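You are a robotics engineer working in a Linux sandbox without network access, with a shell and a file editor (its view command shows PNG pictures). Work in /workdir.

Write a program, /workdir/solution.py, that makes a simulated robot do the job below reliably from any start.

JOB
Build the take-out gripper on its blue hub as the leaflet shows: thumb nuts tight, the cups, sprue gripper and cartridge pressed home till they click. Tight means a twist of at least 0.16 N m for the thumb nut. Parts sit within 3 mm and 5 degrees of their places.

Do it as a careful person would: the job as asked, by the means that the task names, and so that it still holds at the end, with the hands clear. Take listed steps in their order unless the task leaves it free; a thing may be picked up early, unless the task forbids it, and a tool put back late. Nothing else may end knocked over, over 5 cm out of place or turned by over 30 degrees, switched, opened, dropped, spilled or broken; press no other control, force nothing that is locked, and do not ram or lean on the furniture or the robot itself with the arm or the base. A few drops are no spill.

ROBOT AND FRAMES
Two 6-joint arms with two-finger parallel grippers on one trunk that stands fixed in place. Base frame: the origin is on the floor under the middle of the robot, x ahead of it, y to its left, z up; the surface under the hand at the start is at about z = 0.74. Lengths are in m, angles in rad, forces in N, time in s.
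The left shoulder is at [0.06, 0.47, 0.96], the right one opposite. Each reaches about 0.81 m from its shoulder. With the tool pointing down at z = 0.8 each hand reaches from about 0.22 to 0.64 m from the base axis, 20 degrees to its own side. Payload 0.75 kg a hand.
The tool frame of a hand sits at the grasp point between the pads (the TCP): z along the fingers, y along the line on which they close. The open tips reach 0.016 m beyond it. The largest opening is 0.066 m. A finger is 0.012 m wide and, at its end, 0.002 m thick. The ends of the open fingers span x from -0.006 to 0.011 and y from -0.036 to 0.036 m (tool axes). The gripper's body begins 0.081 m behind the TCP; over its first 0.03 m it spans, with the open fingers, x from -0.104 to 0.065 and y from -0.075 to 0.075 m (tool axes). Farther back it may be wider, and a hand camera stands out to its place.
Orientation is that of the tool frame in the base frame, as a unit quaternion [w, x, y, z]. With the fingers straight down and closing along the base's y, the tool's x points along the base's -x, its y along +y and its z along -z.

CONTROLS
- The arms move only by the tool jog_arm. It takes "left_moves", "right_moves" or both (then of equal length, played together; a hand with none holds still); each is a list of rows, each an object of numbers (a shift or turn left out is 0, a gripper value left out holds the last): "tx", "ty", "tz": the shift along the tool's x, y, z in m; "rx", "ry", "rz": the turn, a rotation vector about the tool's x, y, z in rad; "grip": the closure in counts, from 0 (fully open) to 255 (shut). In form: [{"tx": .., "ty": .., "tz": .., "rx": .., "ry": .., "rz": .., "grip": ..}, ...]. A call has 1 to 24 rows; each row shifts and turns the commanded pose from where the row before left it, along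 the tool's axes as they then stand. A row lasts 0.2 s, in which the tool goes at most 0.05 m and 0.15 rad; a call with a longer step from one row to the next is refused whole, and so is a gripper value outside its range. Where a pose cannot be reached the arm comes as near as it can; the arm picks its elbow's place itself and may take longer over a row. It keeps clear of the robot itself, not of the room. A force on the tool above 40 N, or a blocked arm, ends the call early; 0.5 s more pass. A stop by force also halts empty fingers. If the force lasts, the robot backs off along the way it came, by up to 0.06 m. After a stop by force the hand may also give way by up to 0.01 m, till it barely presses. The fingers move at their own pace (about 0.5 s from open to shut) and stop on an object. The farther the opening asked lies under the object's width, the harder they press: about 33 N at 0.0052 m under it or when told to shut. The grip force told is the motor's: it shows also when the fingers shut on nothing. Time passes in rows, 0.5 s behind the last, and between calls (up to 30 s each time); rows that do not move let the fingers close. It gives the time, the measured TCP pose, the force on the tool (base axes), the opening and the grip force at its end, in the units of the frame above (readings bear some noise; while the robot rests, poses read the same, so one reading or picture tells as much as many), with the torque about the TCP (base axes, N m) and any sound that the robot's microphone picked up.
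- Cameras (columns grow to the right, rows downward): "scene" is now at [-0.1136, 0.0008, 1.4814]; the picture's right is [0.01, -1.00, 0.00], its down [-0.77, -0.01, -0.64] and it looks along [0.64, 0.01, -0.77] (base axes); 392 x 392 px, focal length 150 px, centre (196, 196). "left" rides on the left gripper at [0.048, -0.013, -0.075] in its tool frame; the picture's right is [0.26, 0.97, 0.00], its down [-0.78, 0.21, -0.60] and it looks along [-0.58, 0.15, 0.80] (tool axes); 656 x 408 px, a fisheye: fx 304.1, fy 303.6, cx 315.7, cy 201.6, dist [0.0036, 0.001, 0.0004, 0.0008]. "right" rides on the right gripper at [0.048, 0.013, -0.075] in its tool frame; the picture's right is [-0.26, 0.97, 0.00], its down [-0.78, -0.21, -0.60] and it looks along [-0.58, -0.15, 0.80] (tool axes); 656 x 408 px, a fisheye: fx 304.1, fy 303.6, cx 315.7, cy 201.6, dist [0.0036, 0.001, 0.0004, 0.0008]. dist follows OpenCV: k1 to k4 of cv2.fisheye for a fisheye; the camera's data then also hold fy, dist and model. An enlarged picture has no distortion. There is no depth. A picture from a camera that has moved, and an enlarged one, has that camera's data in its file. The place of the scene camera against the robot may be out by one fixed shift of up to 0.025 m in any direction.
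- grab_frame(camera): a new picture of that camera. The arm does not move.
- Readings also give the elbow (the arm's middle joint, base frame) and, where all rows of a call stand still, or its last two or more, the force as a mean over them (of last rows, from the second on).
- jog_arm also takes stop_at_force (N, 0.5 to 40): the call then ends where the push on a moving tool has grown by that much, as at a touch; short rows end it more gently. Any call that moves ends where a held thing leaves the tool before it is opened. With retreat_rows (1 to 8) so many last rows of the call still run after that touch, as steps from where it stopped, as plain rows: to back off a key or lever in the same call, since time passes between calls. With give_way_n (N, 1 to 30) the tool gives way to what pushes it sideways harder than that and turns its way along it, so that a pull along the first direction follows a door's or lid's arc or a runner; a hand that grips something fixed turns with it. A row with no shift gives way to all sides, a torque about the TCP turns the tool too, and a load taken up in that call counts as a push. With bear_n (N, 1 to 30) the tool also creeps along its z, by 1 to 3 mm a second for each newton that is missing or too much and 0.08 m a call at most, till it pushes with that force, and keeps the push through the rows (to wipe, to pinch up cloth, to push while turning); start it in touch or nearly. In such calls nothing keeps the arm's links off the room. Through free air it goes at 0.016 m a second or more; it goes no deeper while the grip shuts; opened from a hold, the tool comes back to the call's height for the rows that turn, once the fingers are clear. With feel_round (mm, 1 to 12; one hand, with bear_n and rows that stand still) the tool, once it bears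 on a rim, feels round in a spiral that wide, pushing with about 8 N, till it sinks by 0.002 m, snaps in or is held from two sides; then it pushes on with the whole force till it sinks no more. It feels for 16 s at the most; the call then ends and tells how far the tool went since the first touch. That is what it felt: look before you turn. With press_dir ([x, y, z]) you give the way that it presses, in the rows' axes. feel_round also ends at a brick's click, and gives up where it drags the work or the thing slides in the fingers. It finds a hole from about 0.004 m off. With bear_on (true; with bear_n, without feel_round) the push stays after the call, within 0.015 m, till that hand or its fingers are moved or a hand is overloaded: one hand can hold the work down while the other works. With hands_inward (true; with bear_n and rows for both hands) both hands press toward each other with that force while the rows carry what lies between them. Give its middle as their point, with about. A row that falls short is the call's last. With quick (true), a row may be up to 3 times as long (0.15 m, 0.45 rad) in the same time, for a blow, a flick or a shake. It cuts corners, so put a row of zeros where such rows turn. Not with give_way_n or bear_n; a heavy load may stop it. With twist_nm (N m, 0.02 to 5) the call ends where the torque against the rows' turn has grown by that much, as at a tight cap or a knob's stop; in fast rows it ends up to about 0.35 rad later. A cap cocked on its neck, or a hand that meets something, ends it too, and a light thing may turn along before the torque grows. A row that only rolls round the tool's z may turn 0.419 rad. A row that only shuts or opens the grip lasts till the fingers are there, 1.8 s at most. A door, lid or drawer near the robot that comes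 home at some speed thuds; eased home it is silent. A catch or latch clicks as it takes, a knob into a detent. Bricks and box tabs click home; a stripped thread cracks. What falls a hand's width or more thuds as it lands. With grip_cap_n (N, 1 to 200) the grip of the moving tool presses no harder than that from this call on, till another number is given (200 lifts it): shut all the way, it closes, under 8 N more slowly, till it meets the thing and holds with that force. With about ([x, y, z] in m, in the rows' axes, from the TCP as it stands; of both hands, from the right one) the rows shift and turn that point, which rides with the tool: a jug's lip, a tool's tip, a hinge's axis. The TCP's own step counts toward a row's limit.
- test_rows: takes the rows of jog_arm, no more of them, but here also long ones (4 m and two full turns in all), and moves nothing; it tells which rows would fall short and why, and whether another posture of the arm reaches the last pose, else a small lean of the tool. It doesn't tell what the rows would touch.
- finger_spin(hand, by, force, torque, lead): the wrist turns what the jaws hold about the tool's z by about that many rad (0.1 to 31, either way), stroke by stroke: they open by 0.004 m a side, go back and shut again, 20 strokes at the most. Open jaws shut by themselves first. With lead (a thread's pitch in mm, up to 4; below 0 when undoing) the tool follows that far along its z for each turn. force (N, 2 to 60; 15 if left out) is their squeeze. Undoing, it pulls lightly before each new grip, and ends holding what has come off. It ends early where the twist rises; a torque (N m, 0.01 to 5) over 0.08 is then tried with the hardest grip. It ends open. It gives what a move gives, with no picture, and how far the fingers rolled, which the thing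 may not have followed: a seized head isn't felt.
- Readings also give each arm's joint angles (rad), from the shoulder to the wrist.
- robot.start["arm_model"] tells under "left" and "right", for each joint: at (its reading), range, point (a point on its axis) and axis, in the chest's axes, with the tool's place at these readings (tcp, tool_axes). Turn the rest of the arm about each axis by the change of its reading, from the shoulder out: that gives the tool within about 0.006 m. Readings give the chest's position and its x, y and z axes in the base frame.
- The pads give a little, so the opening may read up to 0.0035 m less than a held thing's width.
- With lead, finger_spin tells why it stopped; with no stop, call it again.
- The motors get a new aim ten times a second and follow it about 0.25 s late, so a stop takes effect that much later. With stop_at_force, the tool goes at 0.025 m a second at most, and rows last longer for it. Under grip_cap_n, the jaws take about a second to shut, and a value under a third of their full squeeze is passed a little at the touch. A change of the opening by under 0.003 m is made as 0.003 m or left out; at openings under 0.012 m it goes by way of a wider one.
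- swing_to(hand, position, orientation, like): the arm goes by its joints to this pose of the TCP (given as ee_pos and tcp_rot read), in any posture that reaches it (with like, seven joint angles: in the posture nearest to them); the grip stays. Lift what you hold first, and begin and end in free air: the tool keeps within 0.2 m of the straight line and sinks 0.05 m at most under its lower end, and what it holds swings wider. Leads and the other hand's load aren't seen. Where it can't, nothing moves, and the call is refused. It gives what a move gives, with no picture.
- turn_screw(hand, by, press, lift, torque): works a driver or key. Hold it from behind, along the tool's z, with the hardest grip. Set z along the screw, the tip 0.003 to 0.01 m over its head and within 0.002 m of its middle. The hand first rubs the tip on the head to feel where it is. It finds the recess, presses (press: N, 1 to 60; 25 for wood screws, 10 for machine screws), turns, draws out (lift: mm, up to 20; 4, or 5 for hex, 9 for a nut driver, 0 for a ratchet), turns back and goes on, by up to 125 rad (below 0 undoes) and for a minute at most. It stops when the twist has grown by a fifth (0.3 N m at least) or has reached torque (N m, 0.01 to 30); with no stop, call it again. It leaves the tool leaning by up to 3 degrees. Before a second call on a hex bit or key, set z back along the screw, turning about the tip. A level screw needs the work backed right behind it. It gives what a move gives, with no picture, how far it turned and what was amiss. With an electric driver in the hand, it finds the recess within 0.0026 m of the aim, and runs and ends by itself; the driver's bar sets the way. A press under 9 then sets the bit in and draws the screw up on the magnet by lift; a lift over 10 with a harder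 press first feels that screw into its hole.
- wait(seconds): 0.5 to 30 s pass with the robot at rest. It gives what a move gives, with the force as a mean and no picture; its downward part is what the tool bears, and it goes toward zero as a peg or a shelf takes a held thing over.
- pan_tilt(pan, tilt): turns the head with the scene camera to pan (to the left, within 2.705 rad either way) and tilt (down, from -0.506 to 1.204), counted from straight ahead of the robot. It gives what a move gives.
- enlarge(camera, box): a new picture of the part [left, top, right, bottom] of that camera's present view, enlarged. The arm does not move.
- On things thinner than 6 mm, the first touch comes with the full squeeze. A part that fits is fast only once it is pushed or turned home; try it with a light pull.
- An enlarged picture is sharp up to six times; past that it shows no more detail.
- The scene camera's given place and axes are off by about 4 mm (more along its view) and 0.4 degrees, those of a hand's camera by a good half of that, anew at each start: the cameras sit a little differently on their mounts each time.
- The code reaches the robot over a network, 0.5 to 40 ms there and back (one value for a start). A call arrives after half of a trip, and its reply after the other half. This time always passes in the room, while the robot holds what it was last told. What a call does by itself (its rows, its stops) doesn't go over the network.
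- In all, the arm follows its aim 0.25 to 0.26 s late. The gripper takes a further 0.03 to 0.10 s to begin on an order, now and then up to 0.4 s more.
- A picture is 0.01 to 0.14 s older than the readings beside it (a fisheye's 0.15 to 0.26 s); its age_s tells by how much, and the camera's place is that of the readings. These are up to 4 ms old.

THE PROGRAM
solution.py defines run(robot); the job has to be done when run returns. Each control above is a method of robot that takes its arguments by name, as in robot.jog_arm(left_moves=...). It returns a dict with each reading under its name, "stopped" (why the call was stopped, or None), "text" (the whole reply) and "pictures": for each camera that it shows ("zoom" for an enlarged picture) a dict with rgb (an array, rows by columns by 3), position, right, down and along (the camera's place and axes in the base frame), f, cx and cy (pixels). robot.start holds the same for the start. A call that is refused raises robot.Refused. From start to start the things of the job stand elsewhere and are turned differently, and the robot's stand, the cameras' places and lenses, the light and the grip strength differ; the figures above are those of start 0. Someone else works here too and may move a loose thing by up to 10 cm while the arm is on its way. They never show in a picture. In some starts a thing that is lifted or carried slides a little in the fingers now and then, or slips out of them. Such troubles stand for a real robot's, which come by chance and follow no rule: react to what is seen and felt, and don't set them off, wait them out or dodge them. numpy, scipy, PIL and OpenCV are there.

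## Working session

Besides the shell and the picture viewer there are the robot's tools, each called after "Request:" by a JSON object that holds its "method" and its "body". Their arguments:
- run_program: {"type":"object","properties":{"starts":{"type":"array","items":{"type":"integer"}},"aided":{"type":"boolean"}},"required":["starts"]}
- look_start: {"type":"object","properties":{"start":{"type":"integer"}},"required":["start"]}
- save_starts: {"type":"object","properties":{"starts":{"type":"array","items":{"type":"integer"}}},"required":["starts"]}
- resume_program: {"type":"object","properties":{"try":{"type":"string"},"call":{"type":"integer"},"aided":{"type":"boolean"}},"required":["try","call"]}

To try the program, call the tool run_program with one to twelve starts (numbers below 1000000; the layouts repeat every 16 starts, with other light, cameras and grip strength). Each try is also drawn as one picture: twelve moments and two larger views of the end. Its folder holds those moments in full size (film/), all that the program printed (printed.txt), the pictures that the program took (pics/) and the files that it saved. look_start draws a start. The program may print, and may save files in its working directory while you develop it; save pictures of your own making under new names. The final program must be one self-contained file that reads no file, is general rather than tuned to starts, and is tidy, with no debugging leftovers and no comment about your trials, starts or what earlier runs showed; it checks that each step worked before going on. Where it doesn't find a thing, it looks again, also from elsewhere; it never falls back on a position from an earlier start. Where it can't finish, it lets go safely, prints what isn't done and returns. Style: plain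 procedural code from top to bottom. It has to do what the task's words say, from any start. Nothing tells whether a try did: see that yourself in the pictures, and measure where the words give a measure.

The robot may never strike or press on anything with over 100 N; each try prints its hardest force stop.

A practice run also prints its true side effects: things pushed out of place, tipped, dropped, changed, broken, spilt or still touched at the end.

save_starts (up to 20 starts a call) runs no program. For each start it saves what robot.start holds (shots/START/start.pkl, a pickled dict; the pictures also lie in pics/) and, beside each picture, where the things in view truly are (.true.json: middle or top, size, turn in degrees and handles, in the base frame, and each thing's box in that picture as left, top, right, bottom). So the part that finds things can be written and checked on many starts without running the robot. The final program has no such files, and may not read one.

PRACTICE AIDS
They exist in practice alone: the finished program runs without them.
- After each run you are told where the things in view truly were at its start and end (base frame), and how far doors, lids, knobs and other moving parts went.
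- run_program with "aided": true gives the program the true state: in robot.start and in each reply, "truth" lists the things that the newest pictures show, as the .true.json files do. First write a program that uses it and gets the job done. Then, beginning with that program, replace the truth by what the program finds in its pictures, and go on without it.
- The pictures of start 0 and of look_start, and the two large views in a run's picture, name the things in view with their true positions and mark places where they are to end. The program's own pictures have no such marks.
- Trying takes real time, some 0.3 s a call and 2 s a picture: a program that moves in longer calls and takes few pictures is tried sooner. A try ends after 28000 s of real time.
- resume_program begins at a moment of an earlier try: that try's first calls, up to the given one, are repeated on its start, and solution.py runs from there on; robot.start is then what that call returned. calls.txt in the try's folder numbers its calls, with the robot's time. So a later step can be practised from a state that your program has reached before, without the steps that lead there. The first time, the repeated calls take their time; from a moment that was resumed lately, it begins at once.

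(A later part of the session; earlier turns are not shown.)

View /workdir/runs/022_start0/film.png

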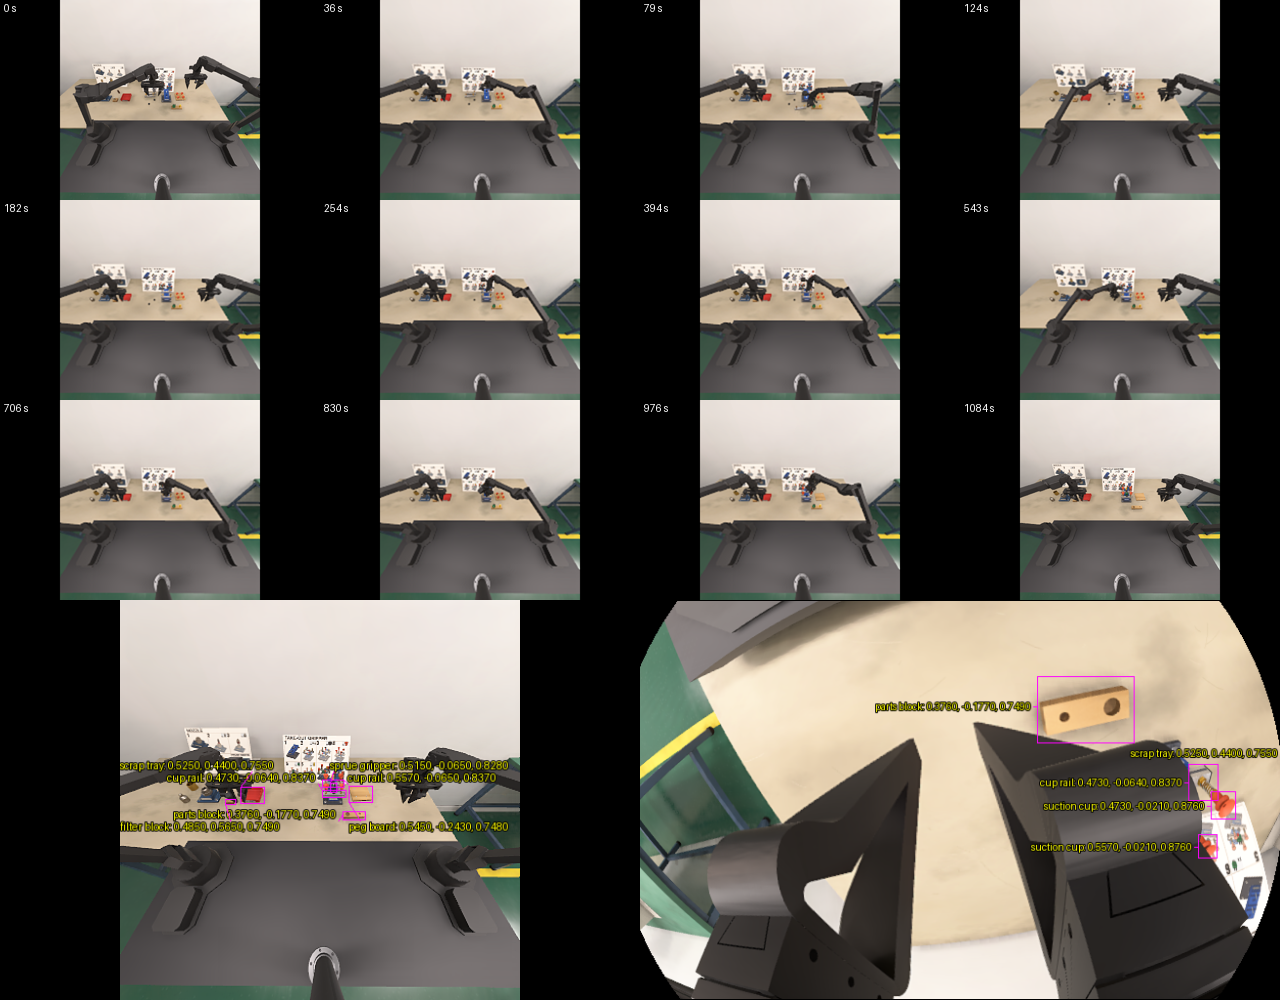

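```bash
cd /workdir && ls && wc -l src/* dev/*.py && cat src/10_geometry* src/20_shapes* src/25_parts*
```

```text
dev
pics
runs
shots
solution.py
src
src_022
start0
    67 src/10_geometry.py
    71 src/20_shapes.py
    64 src/25_parts.py
   182 src/30_vision.py
   288 src/40_arm.py
   108 src/50_handling.py
    83 src/55_plan.py
   107 src/58_job.py
    41 dev/ba0.py
    16 dev/ba1.py
    26 dev/base0.py
    17 dev/crop.py
    10 dev/data.py
    22 dev/e1.py
    21 dev/e10.py
    26 dev/e11.py
    16 dev/e12.py
    38 dev/e13.py
    24 dev/e2.py
    13 dev/e3.py
    23 dev/e4.py
    32 dev/e5.py
    28 dev/e6.py
    12 dev/e7.py
    12 dev/e8.py
    25 dev/e9.py
    58 dev/env.py
    22 dev/finger.py
    19 dev/hubpos.py
    47 dev/kin.py
    40 dev/models.py
    18 dev/mont.py
    12 dev/mount.py
    10 dev/off.py
    42 dev/rec.py
    11 dev/replay.py
    73 dev/setup.py
    17 dev/t1.py
     8 dev/t10.py
     9 dev/t11.py
    22 dev/t12.py
     8 dev/t13.py
    29 dev/t14.py
    10 dev/t15.py
    10 dev/t16.py
     8 dev/t17.py
    13 dev/t18.py
    26 dev/t19.py
    22 dev/t2.py
    16 dev/t20.py
    18 dev/t21.py
    12 dev/t3.py
    14 dev/t4.py
    30 dev/t5.py
    17 dev/t6.py
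    11 dev/t7.py
    18 dev/t8.py
    11 dev/t9.py
  2053 total
import cv2
import numpy as np
from scipy.spatial import ConvexHull
from scipy.spatial.transform import Rotation

MM = 0.001
DEG = np.pi / 180
UP = np.array([0.0, 0.0, 1.0])


# ---------------------------------------------------------------- poses (4 x 4 matrices)

def pose(place=(0, 0, 0), axes=None):
    T = np.eye(4)
    T[:3, 3] = place
    if axes is not None:
        T[:3, :3] = axes
    return T


def inv(T):
    return pose(-T[:3, :3].T @ T[:3, 3], T[:3, :3].T)


def apply(T, points):
    return np.asarray(points, float) @ T[:3, :3].T + T[:3, 3]


def spin(vector):
    return cv2.Rodrigues(np.asarray(vector, float))[0]


def spin_vector(axes):
    return Rotation.from_matrix(axes).as_rotvec()


def step_pose(step):
    return pose(step[:3], spin(step[3:6]))


def pose_step(T):
    return np.r_[T[:3, 3], spin_vector(T[:3, :3])]


def upright(place, yaw=0.0):
    return pose(place, spin(UP * yaw))


def shifted(T, shift):
    return pose(T[:3, 3] + shift, T[:3, :3])


def yaw_of(T):
    return np.arctan2(T[1, 0], T[0, 0])


def lean_of(T):
    return np.arccos(np.clip(T[2, 2], -1, 1))


def wrap(angle, period=2 * np.pi):
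    return (angle + period / 2) % period - period / 2


def norm(vector):
    return float(np.linalg.norm(vector))


# ---------------------------------------------------------------- shapes: lists of convex solids, given in mm

GROUND, BLUE, NAVY, STEEL, SLATE, BLACK, ALU, BRASS, RED, MAROON, GREEN, YELLOW, WOOD, FINGER, SOOT, VAGUE = range(16)
COLOURS = np.array([
    [0.08, -0.15, -0.1], [-0.45, 0.55, -0.7], [-0.45, 0.6, -1.7], [0.0, 0.0, 0.0], [0.0, 0.1, -0.9],
    [0.0, 0.02, -1.3], [0.0, 0.02, 0.0], [0.3, -1.1, -0.5], [0.9, -0.35, -0.5], [0.9, -0.35, -1.6],
    [-0.85, -0.45, -0.8], [0.2, -1.4, -0.2], [0.26, -0.42, -0.1], [0.03, 0.0, -1.3],
    [0.0, 0.0, -2.3], [0.0, 0.0, 0.0]])
COLOUR_SPREAD = np.array([0.2, 0.25, 0.6])
CONTRAST = np.linalg.norm((COLOURS[:, None] - COLOURS) / COLOUR_SPREAD, axis=2)
CONTRAST[VAGUE] = CONTRAST[:, VAGUE] = 0


def solid(stuff, corners, sharp=True, cone=None):
    """The convex hull of the corners. Solids that are not sharp only hide what lies behind them."""
    corners = np.asarray(corners, float) * MM
    hull = ConvexHull(corners)
    lines = []
    if cone is None:
        for face, neighbours in enumerate(hull.neighbors):
            for k, other in enumerate(neighbours):
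                if other > face and hull.equations[face, :3] @ hull.equations[other, :3] < 0.99:
                    lines.append(corners[np.delete(hull.simplices[face], k)])
    low, high = corners.min(0), corners.max(0)
    middle = (low + high) / 2
    return {"stuff": stuff, "sharp": sharp, "cone": cone, "lines": lines, "corners": corners, "middle": middle,
            "low": low, "high": high, "faces": corners[hull.simplices],
            "planes": np.unique(np.round(hull.equations, 7), axis=0),
            "radius": np.linalg.norm(corners - middle, axis=1).max()}


def box(stuff, xs, ys, zs, sharp=True):
    return [solid(stuff, [(x, y, z) for x in xs for y in ys for z in zs], sharp)]


def lathe(stuff, profile, x=0.0, y=0.0, sharp=True):
    """A turned body from its (radius, height) profile."""
    angles = np.arange(24) * np.pi / 12
    solids = []
    for (r0, z0), (r1, z1) in zip(profile, profile[1:]):
        if z1 > z0:
            corners = [(x + r * np.cos(a), y + r * np.sin(a), z) for r, z in ((r0, z0), (r1, z1)) for a in angles]
            solids.append(solid(stuff, corners, sharp, tuple(MM * np.array([x, y, r0, z0, r1, z1]))))
    return solids



def cloud(shape, spacing):
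    """Points all over a shape's surface."""
    points = []
    for a, b, c in np.concatenate([solid["faces"] for solid in shape]):
        n = int(max(norm(a - b), norm(b - c), norm(c - a)) / spacing) + 1
        points += [(i * a + j * b + (n - i - j) * c) / n for i in range(n + 1) for j in range(n + 1 - i)]
    points = np.array(points)
    points = points[np.unique(np.round(points / spacing), axis=0, return_index=True)[1]]
    return np.concatenate([points] + [solid["corners"] for solid in shape if not solid["cone"]])


def clearance(points, things, enough=0.02):
    """How far the points stay from the things, a list of (shape, pose); below zero if inside one."""
    least = enough
    for shape, T in things:
        local = apply(inv(T), points)
        low, high = local.min(0), local.max(0)
        for solid in shape:
            if np.all((solid["low"] < high + least) & (solid["high"] > low - least)):
                near = local[np.all((local > solid["low"] - enough) & (local < solid["high"] + enough), 1)]
                if len(near):
                    least = min(least, (near @ solid["planes"][:, :3].T + solid["planes"][:, 3]).max(1).min())
    return least

def hub_shape():
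    """Origin on the table under the square socket, x along the beam toward the round socket."""
    plate = [(i * (59.75 - a), j * (59.75 - b), z) for i in (-1, 1) for j in (-1, 1)
             for a, b, z in ((1, 1, 9.9), (0, 1, 8.9), (1, 0, 8.9), (0, 1, 0.8), (1, 0, 0.8))]
    shape = [solid(SLATE, plate)] + lathe(VAGUE, [(20, 10), (20, 32), (31, 32), (31, 44)], sharp=False)
    shape += box(BLUE, (-62, 112), (-30, 30), (44.3, 66)) + box(VAGUE, (83, 99), (-53, -30), (47, 63), False)
    shape += box(NAVY, (-6.2, 6.2), (-10.2, 10.2), (65, 66.02)) + lathe(NAVY, [(5.85, 65), (5.85, 66.02)], 90.9)
    for x in (-42, 42):
        shape += lathe(STEEL, [(2.93, 66), (2.93, 96.7), (2.1, 97.7)], x)
        for side in (-1, 1):
            shape += box(BLUE, (x + side * 10.9, x + side * 14.3), (-30, 30), (66, 70.3))
    return shape


def rail_shape():
    """Origin under the middle hole, y along the rail."""
    shape = box(ALU, (-9.95, 9.95), (-62.3, 62.3), (0, 20)) + box(BLACK, (-9.97, 9.97), (-60.9, 60.9), (7.4, 12.6))
    for side in (-1, 1):
        y = side * STEM / MM
        shape += box(BLACK, (-9.97, 9.97), (side * 62.3, side * 64.95), (0, 20.02))
        shape += lathe(BRASS, [(7, 20), (7, 24.6)], 0, y, False) + lathe(VAGUE, [(5.6, 24.6), (5.6, 50.3)], 0, y, False)
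        shape += lathe(BRASS, [(7.48, 50.3), (7.48, 56.5), (2.6, 56.5), (2.6, 59.6), (3.8, 59.6), (2.9, 63.3)], 0, y)
    return shape


def sprue_gripper_shape():
    """Origin where the body meets its tenon, y along the body's long side."""
    body = [(i * (9.9 - a), j * (15.9 - b), z) for i in (-1, 1) for j in (-1, 1)
            for a, b, z in ((0.6, 0.6, 34.1), (0, 0.6, 33.5), (0.6, 0, 33.5), (0, 0.6, 0), (0.6, 0, 0))]
    shape = [solid(GREEN, body)] + box(VAGUE, (-6, 6), (-10, 10), (-12, 0), False)
    for side in (-1, 1):
        shape += box(BLACK, (-3.8, 3.8), (side * 5.1, side * 9.9), (34.1, 56.1))
    return shape


def finger_shape(side):
    """In the tool frame, with the jaws shut."""
    tip = [(x, side * y, 16.1) for x in (8.1, -1.95) for y in (0, 1.7)]
    tip += [(x, side * y, -37) for x in (18.74, -20.74) for y in (5.16, 24.9)]
    profile = ((18, -36), (25, -43), (27.5, -52), (23, -63), (20, -80), (-25, -80), (-27, -55), (-21.5, -36))
    root = [(x, side * y, z) for x, z in profile for y in (5, 26)]
    return [solid(FINGER, tip), solid(VAGUE, root, False)]


STEM = 43.7 * MM
HUB = hub_shape()
RAIL = rail_shape()
NUT = lathe(BLACK, [(6.7, 0), (6.7, 5.8), (11.78, 5.8), (11.78, 14.2), (11, 15)]) + lathe(SOOT, [(3.2, 14), (3.2, 15.02)])
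CUP = lathe(RED, [(7.95, 0), (7.95, 11), (12.2, 13.7), (12.97, 15.4), (12.2, 17.3), (10, 19), (15.05, 26.3), (15.05, 27)])
SPRUE_GRIPPER = sprue_gripper_shape()
CARTRIDGE = lathe(YELLOW, [(9, 0), (9, 12), (7.94, 12), (7.94, 35.9), (6.6, 38)])
CARTRIDGE += lathe(VAGUE, [(5.5, -12), (5.5, 0)], sharp=False)
PEG_BOARD = box(WOOD, (-60, 60), (-60, 60), (0, 10))
PARTS_BLOCK = box(WOOD, (-20, 20), (-60, 60), (0, 18))
LEAFLET = [solid(VAGUE, [(x, y, z) for y in (-210, 210) for x, z in ((0, 0), (96, 265), (193, 0))], False)]
FINGERS = {side: finger_shape(side) for side in (-1, 1)}
PALM = (box(VAGUE, (-27, 27), (-75, 75), (-111, -80)) + box(VAGUE, (0, 65), (-30, 30), (-111, -78))
        + box(VAGUE, (-104, 0), (-30, 30), (-160, -81)) + box(VAGUE, (-35, 35), (-40, 40), (-230, -111)))
FINGER_POINTS = {side: cloud(FINGERS[side], 4 * MM) for side in (-1, 1)}
PALM_POINTS = cloud(PALM, 12 * MM)
SHAPES = {"hub": HUB, "cup rail": RAIL, "thumb nut": NUT, "suction cup": CUP, "sprue gripper": SPRUE_GRIPPER,
          "vacuum cartridge": CARTRIDGE, "peg board": PEG_BOARD, "parts block": PARTS_BLOCK, "leaflet": LEAFLET}
POINTS = {name: cloud(shape, 5 * MM) for name, shape in SHAPES.items() if name != "leaflet"}
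```

```bash
cd /workdir && cat src/30_vision* src/40_arm*
```

```text
# ---------------------------------------------------------------- fitting shapes to pictures

def make_view(picture, camera):
    """A pinhole picture with its camera's pose and its colours as log(r/g), log(b/g), log(light)."""
    rgb = np.asarray(picture["rgb"], np.float32)
    logs = np.log(cv2.GaussianBlur(rgb, (0, 0), 0.7) + 8)
    light = logs @ np.float32([0.35, 0.45, 0.2])
    colours = np.dstack([logs[..., 0] - logs[..., 1], logs[..., 2] - logs[..., 1], light - np.percentile(light, 85)])
    return {"rgb": rgb, "colours": colours.astype(np.float32), "T": camera, "f": picture["f"],
            "centre": np.array([picture["cx"], picture["cy"]])}


def project(view, points):
    local = apply(inv(view["T"]), points)
    return view["centre"] + view["f"] * local[..., :2] / np.maximum(local[..., 2:], 1e-4)


def rays(view, pixels):
    flat = (np.asarray(pixels, float) - view["centre"]) / view["f"]
    ways = np.concatenate([flat, np.ones_like(flat[..., :1])], -1) @ view["T"][:3, :3].T
    return ways / np.linalg.norm(ways, axis=-1, keepdims=True)


def cast(eye, ways, things):
    """Distance to, and stuff of, the first solid on each ray; things is a list of (shape, pose)."""
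    far = np.full(len(ways), np.inf)
    stuff = np.zeros(len(ways), int)
    for shape, T in things:
        start, local = apply(inv(T), eye), ways @ T[:3, :3]
        for solid in shape:
            to_middle = solid["middle"] - start
            near = np.nonzero(to_middle @ to_middle - np.maximum(local @ to_middle, 0) ** 2 < solid["radius"] ** 2)[0]
            if len(near) == 0:
                continue
            slope = local[near] @ solid["planes"][:, :3].T
            cross = -(solid["planes"][:, :3] @ start + solid["planes"][:, 3]) / np.where(slope == 0, 1e-12, slope)
            enter = np.where(slope < 0, cross, 0).max(1)
            leave = np.where(slope >= 0, cross, np.inf).min(1)
            hit = (enter < leave) & (enter < far[near])
            far[near[hit]] = enter[hit]
            stuff[near[hit]] = solid["stuff"]
    return far, stuff


def outline(shape, eye, spacing):
    """Points and directions along the edges and silhouettes of a shape, in its own frame."""
    points, tangents = [], []
    for solid in shape:
        if not solid["sharp"]:
            continue
        lines = list(solid["lines"])
        if solid["cone"]:
            x, y, r0, z0, r1, z1 = solid["cone"]
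            for r, z in ((r0, z0), (r1, z1)):
                a = np.linspace(0, 2 * np.pi, max(8, int(2 * np.pi * r / spacing)), endpoint=False)
                points.append(np.c_[x + r * np.cos(a), y + r * np.sin(a), np.full(len(a), z)])
                tangents.append(np.c_[-np.sin(a), np.cos(a), np.zeros(len(a))])
            ratio = (r0 + (r1 - r0) * (eye[2] - z0) / (z1 - z0)) / max(np.hypot(eye[0] - x, eye[1] - y), 1e-6)
            if abs(ratio) < 1:
                for a in np.arctan2(eye[1] - y, eye[0] - x) + np.array([-1, 1]) * np.arccos(ratio):
                    lines.append([np.array([x + r * np.cos(a), y + r * np.sin(a), z]) for r, z in ((r0, z0), (r1, z1))])
        for a, b in lines:
            count = int(norm(b - a) / spacing + 0.5)
            if count:
                points.append(a + np.outer((np.arange(count) + 0.5) / count, b - a))
                tangents.append(np.tile((b - a) / norm(b - a), (count, 1)))
    return np.concatenate(points), np.concatenate(tangents)


def visible_edges(view, things, others, gap):
    """Edge points of the things that should show in the view, with the stuff on their two sides."""
    eye = view["T"][:3, 3]
    points, tangents = [], []
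    for shape, T in things:
        local_eye = apply(inv(T), eye)
        p, t = outline(shape, local_eye, gap * norm(local_eye) / view["f"])
        points.append(apply(T, p))
        tangents.append(t @ T[:3, :3].T)
    points, tangents = np.concatenate(points), np.concatenate(tangents)
    pixels = project(view, points)
    along = project(view, points + 0.1 * MM * tangents) - pixels
    distance = np.linalg.norm(points - eye, axis=1)
    length = np.linalg.norm(along, axis=1)
    keep = np.all((pixels > 4) & (pixels < np.array(view["rgb"].shape[1::-1]) - 5), axis=1)
    keep &= ((points - eye) @ view["T"][:3, 2] > 0.01) & (length > 0.02 * MM * view["f"] / distance)
    points, pixels, distance = points[keep], pixels[keep], distance[keep]
    normals = along[keep][:, ::-1] * [1, -1] / length[keep, None]
    aside = normals * np.maximum(1.0, 0.3 * MM * view["f"] / distance)[:, None]
    far, stuff = cast(eye, rays(view, np.r_[pixels - aside, pixels, pixels + aside]), things + others)
    far, stuff = far.reshape(3, -1), stuff.reshape(3, -1)
    slack = 0.6 * MM + 1.5 * distance / view["f"]
    keep = (far[1] > distance - slack) & (np.maximum(far[0], far[2]) > distance - slack)
    keep &= CONTRAST[stuff[0], stuff[2]] > 1.0
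    return {"points": points[keep], "pixels": pixels[keep], "normals": normals[keep],
            "first": stuff[0, keep], "second": stuff[2, keep]}


def sample(image, pixels):
    shape = pixels.shape[:-1]
    grid = np.ascontiguousarray(pixels.reshape(shape[0], -1, 2), np.float32)
    return cv2.remap(image, grid, None, cv2.INTER_LINEAR, borderMode=cv2.BORDER_REPLICATE).reshape(shape + (3,))


def blend(colours, edges):
    """How far each colour has gone from the stuff on an edge's first side (0) to that on its second (1)."""
    first = COLOURS[edges["first"]]
    change = COLOURS[edges["second"]] - first
    weights = change / COLOUR_SPREAD ** 2
    weights /= np.sum(weights * change, 1, keepdims=True)
    return np.clip(np.einsum("nkc,nc->nk", colours, weights) - np.sum(first * weights, 1, keepdims=True), 0, 1)


def best_shift(view, edges, reach):
    """The shift of the picture, within reach pixels, that puts the most edge points on fitting edges."""
    stride = max(2.0, reach / 18)
    pick = slice(None, None, len(edges["pixels"]) // 250 + 1)
    edges = {key: value[pick] for key, value in edges.items()}
    steps = np.arange(-int(reach / stride), int(reach / stride) + 1) * stride
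    shifts = np.stack(np.meshgrid(steps, steps), -1).reshape(-1, 2)
    soft = cv2.GaussianBlur(view["colours"], (0, 0), stride / 3)
    at = edges["pixels"][:, None] + shifts
    aside = edges["normals"][:, None] * stride
    score = (blend(sample(soft, at + aside), edges) - blend(sample(soft, at - aside), edges)).mean(0)
    return shifts[np.argmax(score * (1 - 0.15 * np.sum(shifts ** 2, 1) / reach ** 2))]


def find_edges(view, edges, reach):
    """For each edge point: how far along its normal the picture's edge lies, and how clear that is."""
    steps = np.arange(-reach - 4, reach + 5.0)
    at = edges["pixels"][:, None] + steps[:, None] * edges["normals"][:, None]
    level = blend(sample(view["colours"], at), edges)
    rise = (level[:, 6:-2] + level[:, 5:-3] - level[:, 3:-5] - level[:, 2:-6]) / 2
    best = np.argmax(np.minimum(rise, 0.6 + 0.2 * rise) * np.exp(-0.5 * (steps[4:-4] / (reach + 1)) ** 2), 1)
    rows = np.arange(len(best))
    strip = sample(view["rgb"], at)[rows[:, None], best[:, None] + np.arange(1, 8)]
    across = strip[:, 5:].mean(1) - strip[:, :2].mean(1)
    slope = np.maximum(np.einsum("nkc,nc->nk", np.diff(strip, axis=1), across), 0) ** 2 + 1e-9
    return steps[4:-4][best] + slope @ np.arange(-2.5, 3) / slope.sum(1), rise[rows, best]


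def edge_jacobian(view, edges, T):
    """How a small step of the pose T, in its own frame, moves the edge points along their normals."""
    local = apply(inv(view["T"]), edges["points"])
    n = edges["normals"]
    gradient = np.c_[n, -np.sum(n * local[:, :2], 1) / local[:, 2]] * view["f"] / local[:, 2:]
    gradient = gradient @ view["T"][:3, :3].T @ T[:3, :3]
    return np.c_[gradient, np.cross(apply(inv(T), edges["points"]), gradient)]


def fit(view, pieces, guess, spread, others=(), reach=0.0):
    """The pose of a rigid group of pieces (shape, pose in the group) that fits the picture's edges.

    spread is the uncertainty of the guess along and about its own axes, reach the distance searched round it.
    Returns the pose, the share of the edge points that were found, and the covariance of the pose."""
    T, others = guess.copy(), list(others)
    prior = np.diag(1 / np.asarray(spread, float) ** 2)
    information, share = prior, 0.0
    scale = view["f"] / norm(T[:3, 3] - view["T"][:3, 3])
    wide = int(np.clip(2.0 * MM * scale, 4, 16))
    for number, window in enumerate(([0] if reach else []) + [wide, wide, wide // 2 + 1, 3, 2]):
        edges = visible_edges(view, [(shape, T @ place) for shape, place in pieces], others, np.clip(MM * scale, 2.5, 6))
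        if len(edges["pixels"]) < 12:
            return guess, 0.0, np.linalg.inv(prior)
        if window == 0:
            offsets = edges["normals"] @ best_shift(view, edges, max(reach * scale, 4))
            clear, noise = np.ones(len(offsets)), [100.0]
        else:
            offsets, clear = find_edges(view, edges, window)
            noise = np.geomspace(max(window / 2, 0.7), max(window / 8, 0.7), 6)
        J = edge_jacobian(view, edges, T)
        drift = pose_step(inv(guess) @ T)
        step = np.zeros(6)
        for width in noise:
            weights = np.clip(3 * clear - 0.3, 0, 1) / (1 + ((offsets - J @ step) / width) ** 2) ** 2
            weights *= min(1, 60 / len(weights)) / (0.5 if window else 3.0) ** 2
            information = J.T @ (weights[:, None] * J) + prior
            step = np.linalg.solve(information, J.T @ (weights * offsets) - prior @ drift)
        T = T @ step_pose(step)
        share = float(np.mean((clear > 0.15) & (np.abs(offsets - J @ step) < max(1.2, 0.25 * MM * scale))))
    return T, share, np.linalg.inv(information)


# ---------------------------------------------------------------- the arms
# The world frame is the hub's. Each arm learns how its readings map into it from its own looks at the hub.

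JOINTS = [0, 1, 3, 4, 5, 6]
GIVE = np.array([11.0, 2.8, 2.7, 10.0, 8.0, 100.0]) * 1e-3        # rad per N m
STICK = np.array([4.0, 1.0, 1.0, 2.5, 2.5, 6.0]) * 1e-3           # rad of friction without load
LOAD_STICK = np.array([0.0, 0.55, 0.65, 0.0, 0.0, 0.0])           # friction as a share of the load
LINKS = [(1, 0.79, 1, 2, 0.68), (2, 0.32, 2, 4, 0.35), (3, 0.41, 2, 4, 0.84), (4, 0.77, 4, 6, 0.54)]
WRIST = 0.2
REACH = 0.595
OPEN = 0.066
PINCH = pose([3 * MM, 0, 14 * MM])                                # between the fingertips, in the tool frame
MAP_SPREAD = np.array([0.03, 0.03, 0.02, 0.08, 0.008, 0.008, 0.04, 0.04, 0.04, 0.005, 0.005, 0.005])


class Trouble(Exception):
    """A step did not work."""


def quaternion_axes(q):
    return Rotation.from_quat([q[1], q[2], q[3], q[0]]).as_matrix()


def camera_pose(picture):
    axes = np.array([picture["right"], picture["down"], picture["along"]]).T
    return pose(picture["position"], Rotation.from_matrix(axes).as_matrix())


def make_arm(robot, hand):
    start, model = robot.start, robot.start["arm_model"][hand]
    chest = pose(start["chest position"], np.array(start["chest axes"]).T)
    axes = np.array(model["axis"])[JOINTS] @ chest[:3, :3].T
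    tool = chest @ pose(model["tcp"], Rotation.from_matrix(np.array(model["tool_axes"]).T).as_matrix())
    arm = {"robot": robot, "hand": hand, "at": np.array(model["at"])[JOINTS], "range": np.array(model["range"])[JOINTS],
           "points": apply(chest, np.array(model["point"])[JOINTS]), "axes": axes / np.linalg.norm(axes, axis=1)[:, None],
           "tool": tool, "lens": start["pictures"][hand], "mount": inv(tool) @ camera_pose(start["pictures"][hand]),
           "base": np.eye(4), "map": np.zeros(12), "trim": np.eye(4), "sightings": [], "aim": None,
           "way": np.zeros(6), "bias": np.zeros((2, 6)), "held": None, "heard": ""}
    note(arm, start)
    return arm


def forward(arm, q):
    """The tool's pose as the readings give it, its Jacobian, and the torques of the arm's weight."""
    R, shift = np.eye(3), np.zeros(3)
    axes, points = np.empty((6, 3)), np.empty((7, 3))
    for j in range(6):
        axes[j], points[j] = R @ arm["axes"][j], R @ arm["points"][j] + shift
        R = R @ spin(arm["axes"][j] * (q[j] - arm["at"][j]))
        shift = points[j] - R @ arm["points"][j]
    T = pose(shift, R) @ arm["tool"]
    points[6] = T[:3, 3]
    weight = np.zeros(6)
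    for last, mass, a, b, share in LINKS:
        lever = (points[a] + share * (points[b] - points[a]) - points[:last + 1])
        weight[:last + 1] += 9.81 * mass * (axes[:last + 1, 1] * lever[:, 0] - axes[:last + 1, 0] * lever[:, 1])
    return T, np.r_[np.cross(axes, points[6] - points[:6]).T, axes.T], weight


def inverse(arm, T, q):
    """Joint angles near q that give the pose T, and how far they miss it."""
    q = np.array(q, float)
    for _ in range(25):
        now, J, _ = forward(arm, q)
        error = np.r_[T[:3, 3] - now[:3, 3], spin_vector(T[:3, :3] @ now[:3, :3].T)]
        if np.abs(error).max() < 2e-6:
            break
        step = np.linalg.solve(J.T @ J + 1e-6 * np.eye(6), J.T @ error)
        q += step * min(1, 0.3 / np.abs(step).max())
        q[[2, 4]] = np.maximum(q[[2, 4]], [0.25, 0.15])
    return q, np.abs(error).max()


def note(arm, reply):
    hand = arm["hand"]
    read = pose(reply[hand + "_ee_pos"], quaternion_axes(reply[hand + "_tcp_rot"]))
    q = np.array(reply[hand + "_joint angles"])[JOINTS]
    T, J, _ = forward(arm, q)
    weights = np.array([6.0, 6.0, 6.0, 1.0, 1.0, 1.0])
    error = weights * np.r_[read[:3, 3] - T[:3, 3], spin_vector(read[:3, :3] @ T[:3, :3].T)]
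    J = weights[:, None] * J
    arm["q"] = q + np.linalg.solve(J.T @ J + np.eye(6), J.T @ error)
    arm["width"], arm["squeeze"] = reply[hand + "_gripper_width"], reply[hand + "_finger_force"]
    arm["force"] = np.array(reply.get(hand + "_mean force", reply[hand + "_force"]))
    arm["torque"] = np.array(reply[hand + "_ft_torque"])
    arm["heard"] += " " + str(reply.get("heard", ""))


def mapping(arm, values):
    """The base in the world, the joints' true offsets, and the hand's twist on the wrist."""
    return upright(values[:3], values[3]) @ arm["base"], np.r_[0, values[4:9]], pose(axes=spin(values[9:]))


def tool_pose(arm, q=None):
    """Where the tool truly is, in the world."""
    base, offsets, twist = mapping(arm, arm["map"])
    return base @ forward(arm, (arm["q"] if q is None else q) + offsets)[0] @ twist @ arm["trim"]


def shoulder(arm):
    return apply(mapping(arm, arm["map"])[0], arm["points"][1])


def joints_for(arm, T, q=None):
    """The joint readings, near q, at which the tool truly is at T; None if it can't get there."""
    base, offsets, twist = mapping(arm, arm["map"])
    to_wrist = T[:3, 3] - WRIST * T[:3, 2] - shoulder(arm)
    if norm(to_wrist) > REACH + 0.008:
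        return None
    if q is None:
        bearing = np.arctan2(to_wrist[1], to_wrist[0])
        side = np.sign(arm["axes"][0, 2])
        q = np.array([side * (bearing - yaw_of(base)), 0.5, 1.3, 0, 1.2, side * wrap(bearing - heading_of(T))])
    q, miss = inverse(arm, inv(base) @ T @ inv(twist @ arm["trim"]), q + offsets)
    q = q - offsets
    return q if miss < 1e-4 and np.all((q > arm["range"][:, 0] + 0.05) & (q < arm["range"][:, 1] - 0.05)) else None


def learn(arm, seen, covariance):
    """Take in a look at the hub that showed the tool at the pose seen."""
    covariance = covariance + np.diag([0.4 * MM] * 3 + [0.1 * DEG] * 3) ** 2
    arm["sightings"].append((arm["q"].copy(), seen, np.linalg.cholesky(np.linalg.inv(covariance)).T))

    def misfit(values):
        base, offsets, twist = mapping(arm, values)
        errors = [scale @ pose_step(inv(T) @ base @ forward(arm, q + offsets)[0] @ twist) for q, T, scale in arm["sightings"]]
        return np.concatenate(errors + [values / MAP_SPREAD])

    for _ in range(3):
        error = misfit(arm["map"])
        J = np.array([(misfit(arm["map"] + step) - error) / 1e-6 for step in 1e-6 * np.eye(12)]).T
        arm["map"] = arm["map"] - np.linalg.lstsq(J, error, rcond=None)[0]


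def lag(arm, q, way, force=(0, 0, 0)):
    """How far each joint rests from its aim after a move in the given way, with the tool pushing by force."""
    _, J, weight = forward(arm, q)
    load = GIVE * (weight - J[:3].T @ np.asarray(force, float))
    bias = np.where(way == 0, arm["bias"].mean(0), arm["bias"][(way > 0).astype(int), np.arange(6)])
    return load - way * (STICK + LOAD_STICK * np.abs(load)) + bias


def counts(width):
    return int(round(np.clip(255 * (1 - width / OPEN), 0, 255)))


def between(A, B, stride, turn):
    """Poses on the straight way from A to B, without A."""
    shift, rotation = B[:3, 3] - A[:3, 3], spin_vector(A[:3, :3].T @ B[:3, :3])
    count = int(max(norm(shift) / stride, norm(rotation) / turn)) + 1
    return [pose(A[:3, 3] + shift * k / count, A[:3, :3] @ spin(rotation * k / count)) for k in range(1, count + 1)]


def swing(arm, q):
    """Go by the joints; this also sets the commanded pose beyond doubt."""
    arm["way"] = np.sign(q - arm["q"])
    aim = forward(arm, q - lag(arm, q, arm["way"]))[0]
    x, y, z, w = Rotation.from_matrix(aim[:3, :3]).as_quat().tolist()
    like = np.insert(q, 2, 0.0).tolist()
    note(arm, arm["robot"].swing_to(hand=arm["hand"], position=aim[:3, 3].tolist(), orientation=[w, x, y, z], like=like))
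    arm["aim"] = aim


def send(arm, aims, rests=1, **options):
    """Take the commanded pose through the aims (joint angles). Returns why it was stopped, or None."""
    rows = []
    for aim in aims:
        for T in between(arm["aim"], forward(arm, aim)[0], 0.048, 0.145):
            step = np.round(pose_step(inv(arm["aim"]) @ T), 4)
            arm["aim"] = arm["aim"] @ step_pose(step)
            rows.append(dict(zip(("tx", "ty", "tz", "rx", "ry", "rz"), step.tolist())))
    rows += [{"tz": 0.0}] * rests
    for first in range(0, len(rows), 24):
        reply = arm["robot"].jog_arm(**{arm["hand"] + "_moves": rows[first:first + 24]}, **options)
        note(arm, reply)
        if reply["stopped"]:
            swing(arm, arm["q"])
            return reply["stopped"]
    return None


def adapt(arm, q):
    """After a free move toward q: allow next time for a part of what the joints fell short or overshot."""
    index = (arm["way"] > 0).astype(int), np.arange(6)
    arm["bias"][index] = np.clip(arm["bias"][index] + 0.3 * (arm["q"] - q) * np.abs(arm["way"]), -0.012, 0.012)


def move(arm, *stops, speed=0.12, free=True, push=0.0, **options):
    """Take the tool straight through the stops, the joints' sag and friction allowed for; then push down, if told."""
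    q, last, aims = arm["q"], tool_pose(arm), []
    way = np.zeros(6)
    for stop in stops:
        for T in between(last, stop, speed * 0.2, 0.13):
            after = joints_for(arm, T, q)
            if after is None:
                raise Trouble("the %s hand cannot reach its next pose" % arm["hand"])
            way = np.where(np.abs(after - q) > 5e-4, np.sign(after - q), way)
            q = after
            aims.append(q - lag(arm, q, way))
        last = stop
    arm["way"] = way
    stopped = send(arm, aims + [q - lag(arm, q, way, -UP * push * share) for share in (0.5, 1) if push], **options)
    if free and not stopped:
        if norm(spin_vector(tool_pose(arm)[:3, :3].T @ last[:3, :3])) > 2 * DEG:
            print("  RESYNC", mmdeg(inv(last) @ tool_pose(arm)))
            swing(arm, q)
        adapt(arm, q)
    return stopped


def settle(arm, T, within=0.3 * MM, point=PINCH):
    """Bring the tool to T in free air, correcting till the given point of it is within that distance."""
    for _ in range(7):
        miss = norm(((tool_pose(arm) - T) @ point)[:3, 3])
        if miss < within:
            break
        move(arm, T, speed=0.06)
    return miss


def set_jaws(arm, width, **options):
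    rows = [{"grip": counts(width)}] + [{"tz": 0.0}] * 2
    note(arm, arm["robot"].jog_arm(**{arm["hand"] + "_moves": rows}, **options))


def heading_of(tool):
    return np.arctan2(-tool[0, 1], tool[1, 1])


def hand_pose(place, heading, tilt):
    """The tool with its fingertips at place, leaning by tilt so that it points toward heading, jaws level."""
    axes = spin(UP * heading) @ spin([0, -tilt, 0]) @ np.diag([-1.0, 1.0, -1.0])
    return pose(place, axes) @ inv(PINCH)


def hand_points(width):
    return np.concatenate([PALM_POINTS] + [FINGER_POINTS[side] + [0, side * width / 2, 0] for side in (-1, 1)])


# ---------------------------------------------------------------- the hand cameras

def fingers(arm, tool):
    return [(FINGERS[side], tool @ pose([0, side * arm["width"] / 2, 0])) for side in (-1, 1)]


def corners(things):
    return np.concatenate([apply(T, solid["corners"]) for shape, T in things for solid in shape])


def fisheye_pixels(arm, camera, points):
    local = apply(inv(camera), points)
    radius = np.maximum(np.hypot(local[:, 0], local[:, 1]), 1e-9)
    lens = arm["lens"]
    return [lens["cx"], lens["cy"]] + lens["f"] * (np.arctan2(radius, local[:, 2]) / radius)[:, None] * local[:, :2]


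def look(arm, points, margin=25):
    """An enlarged picture from the hand's camera that takes in the points."""
    camera = tool_pose(arm) @ arm["mount"]
    pixels = fisheye_pixels(arm, camera, points)
    height, width = arm["lens"]["rgb"].shape[:2]
    low = np.clip(pixels.min(0) - margin, [width / 2 - 220, 0], [width / 2 + 110, height - 110])
    high = np.clip(pixels.max(0) + margin, low + 110, [width / 2 + 220, height])
    reply = arm["robot"].enlarge(camera=arm["hand"], box=[int(v) for v in (*low, *high)])
    return make_view(reply["pictures"]["zoom"], camera)


def calibrate_camera(arm):
    """Find how the camera truly sits on the hand, from where it sees the open fingers."""
    tool = tool_pose(arm)
    view = look(arm, apply(tool, [(x, y, z) for x, z in ((0.008, 0.016), (-0.012, -0.012)) for y in (-0.036, 0.036)]))
    seen, share, _ = fit(view, fingers(arm, np.eye(4)), tool, [2.5 * MM] * 3 + [0.15 * DEG] * 3, reach=7 * MM)
    seen, share, _ = fit(view, fingers(arm, np.eye(4)), seen, [2.5 * MM] * 3 + [0.15 * DEG] * 3)
    if share > 0.7:
        arm["mount"] = inv(seen) @ view["T"]
    return share > 0.7


def hub_sighting(arm, view, pieces, others, spread, reach):
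    """Where the view says that the tool is, going by the hub; the share of edges found; the covariance."""
    tool = view["T"] @ inv(arm["mount"])
    hub, share, covariance = fit(view, pieces, np.eye(4), spread, fingers(arm, tool) + others, reach)
    seen = inv(hub) @ tool
    R, (x, y, z) = seen[:3, :3].T, seen[:3, 3]
    carry = np.block([[R, R @ np.array([[0, z, -y], [-z, 0, x], [y, -x, 0]])], [np.zeros((3, 3)), R]])
    return seen, share, carry @ covariance @ carry.T
```

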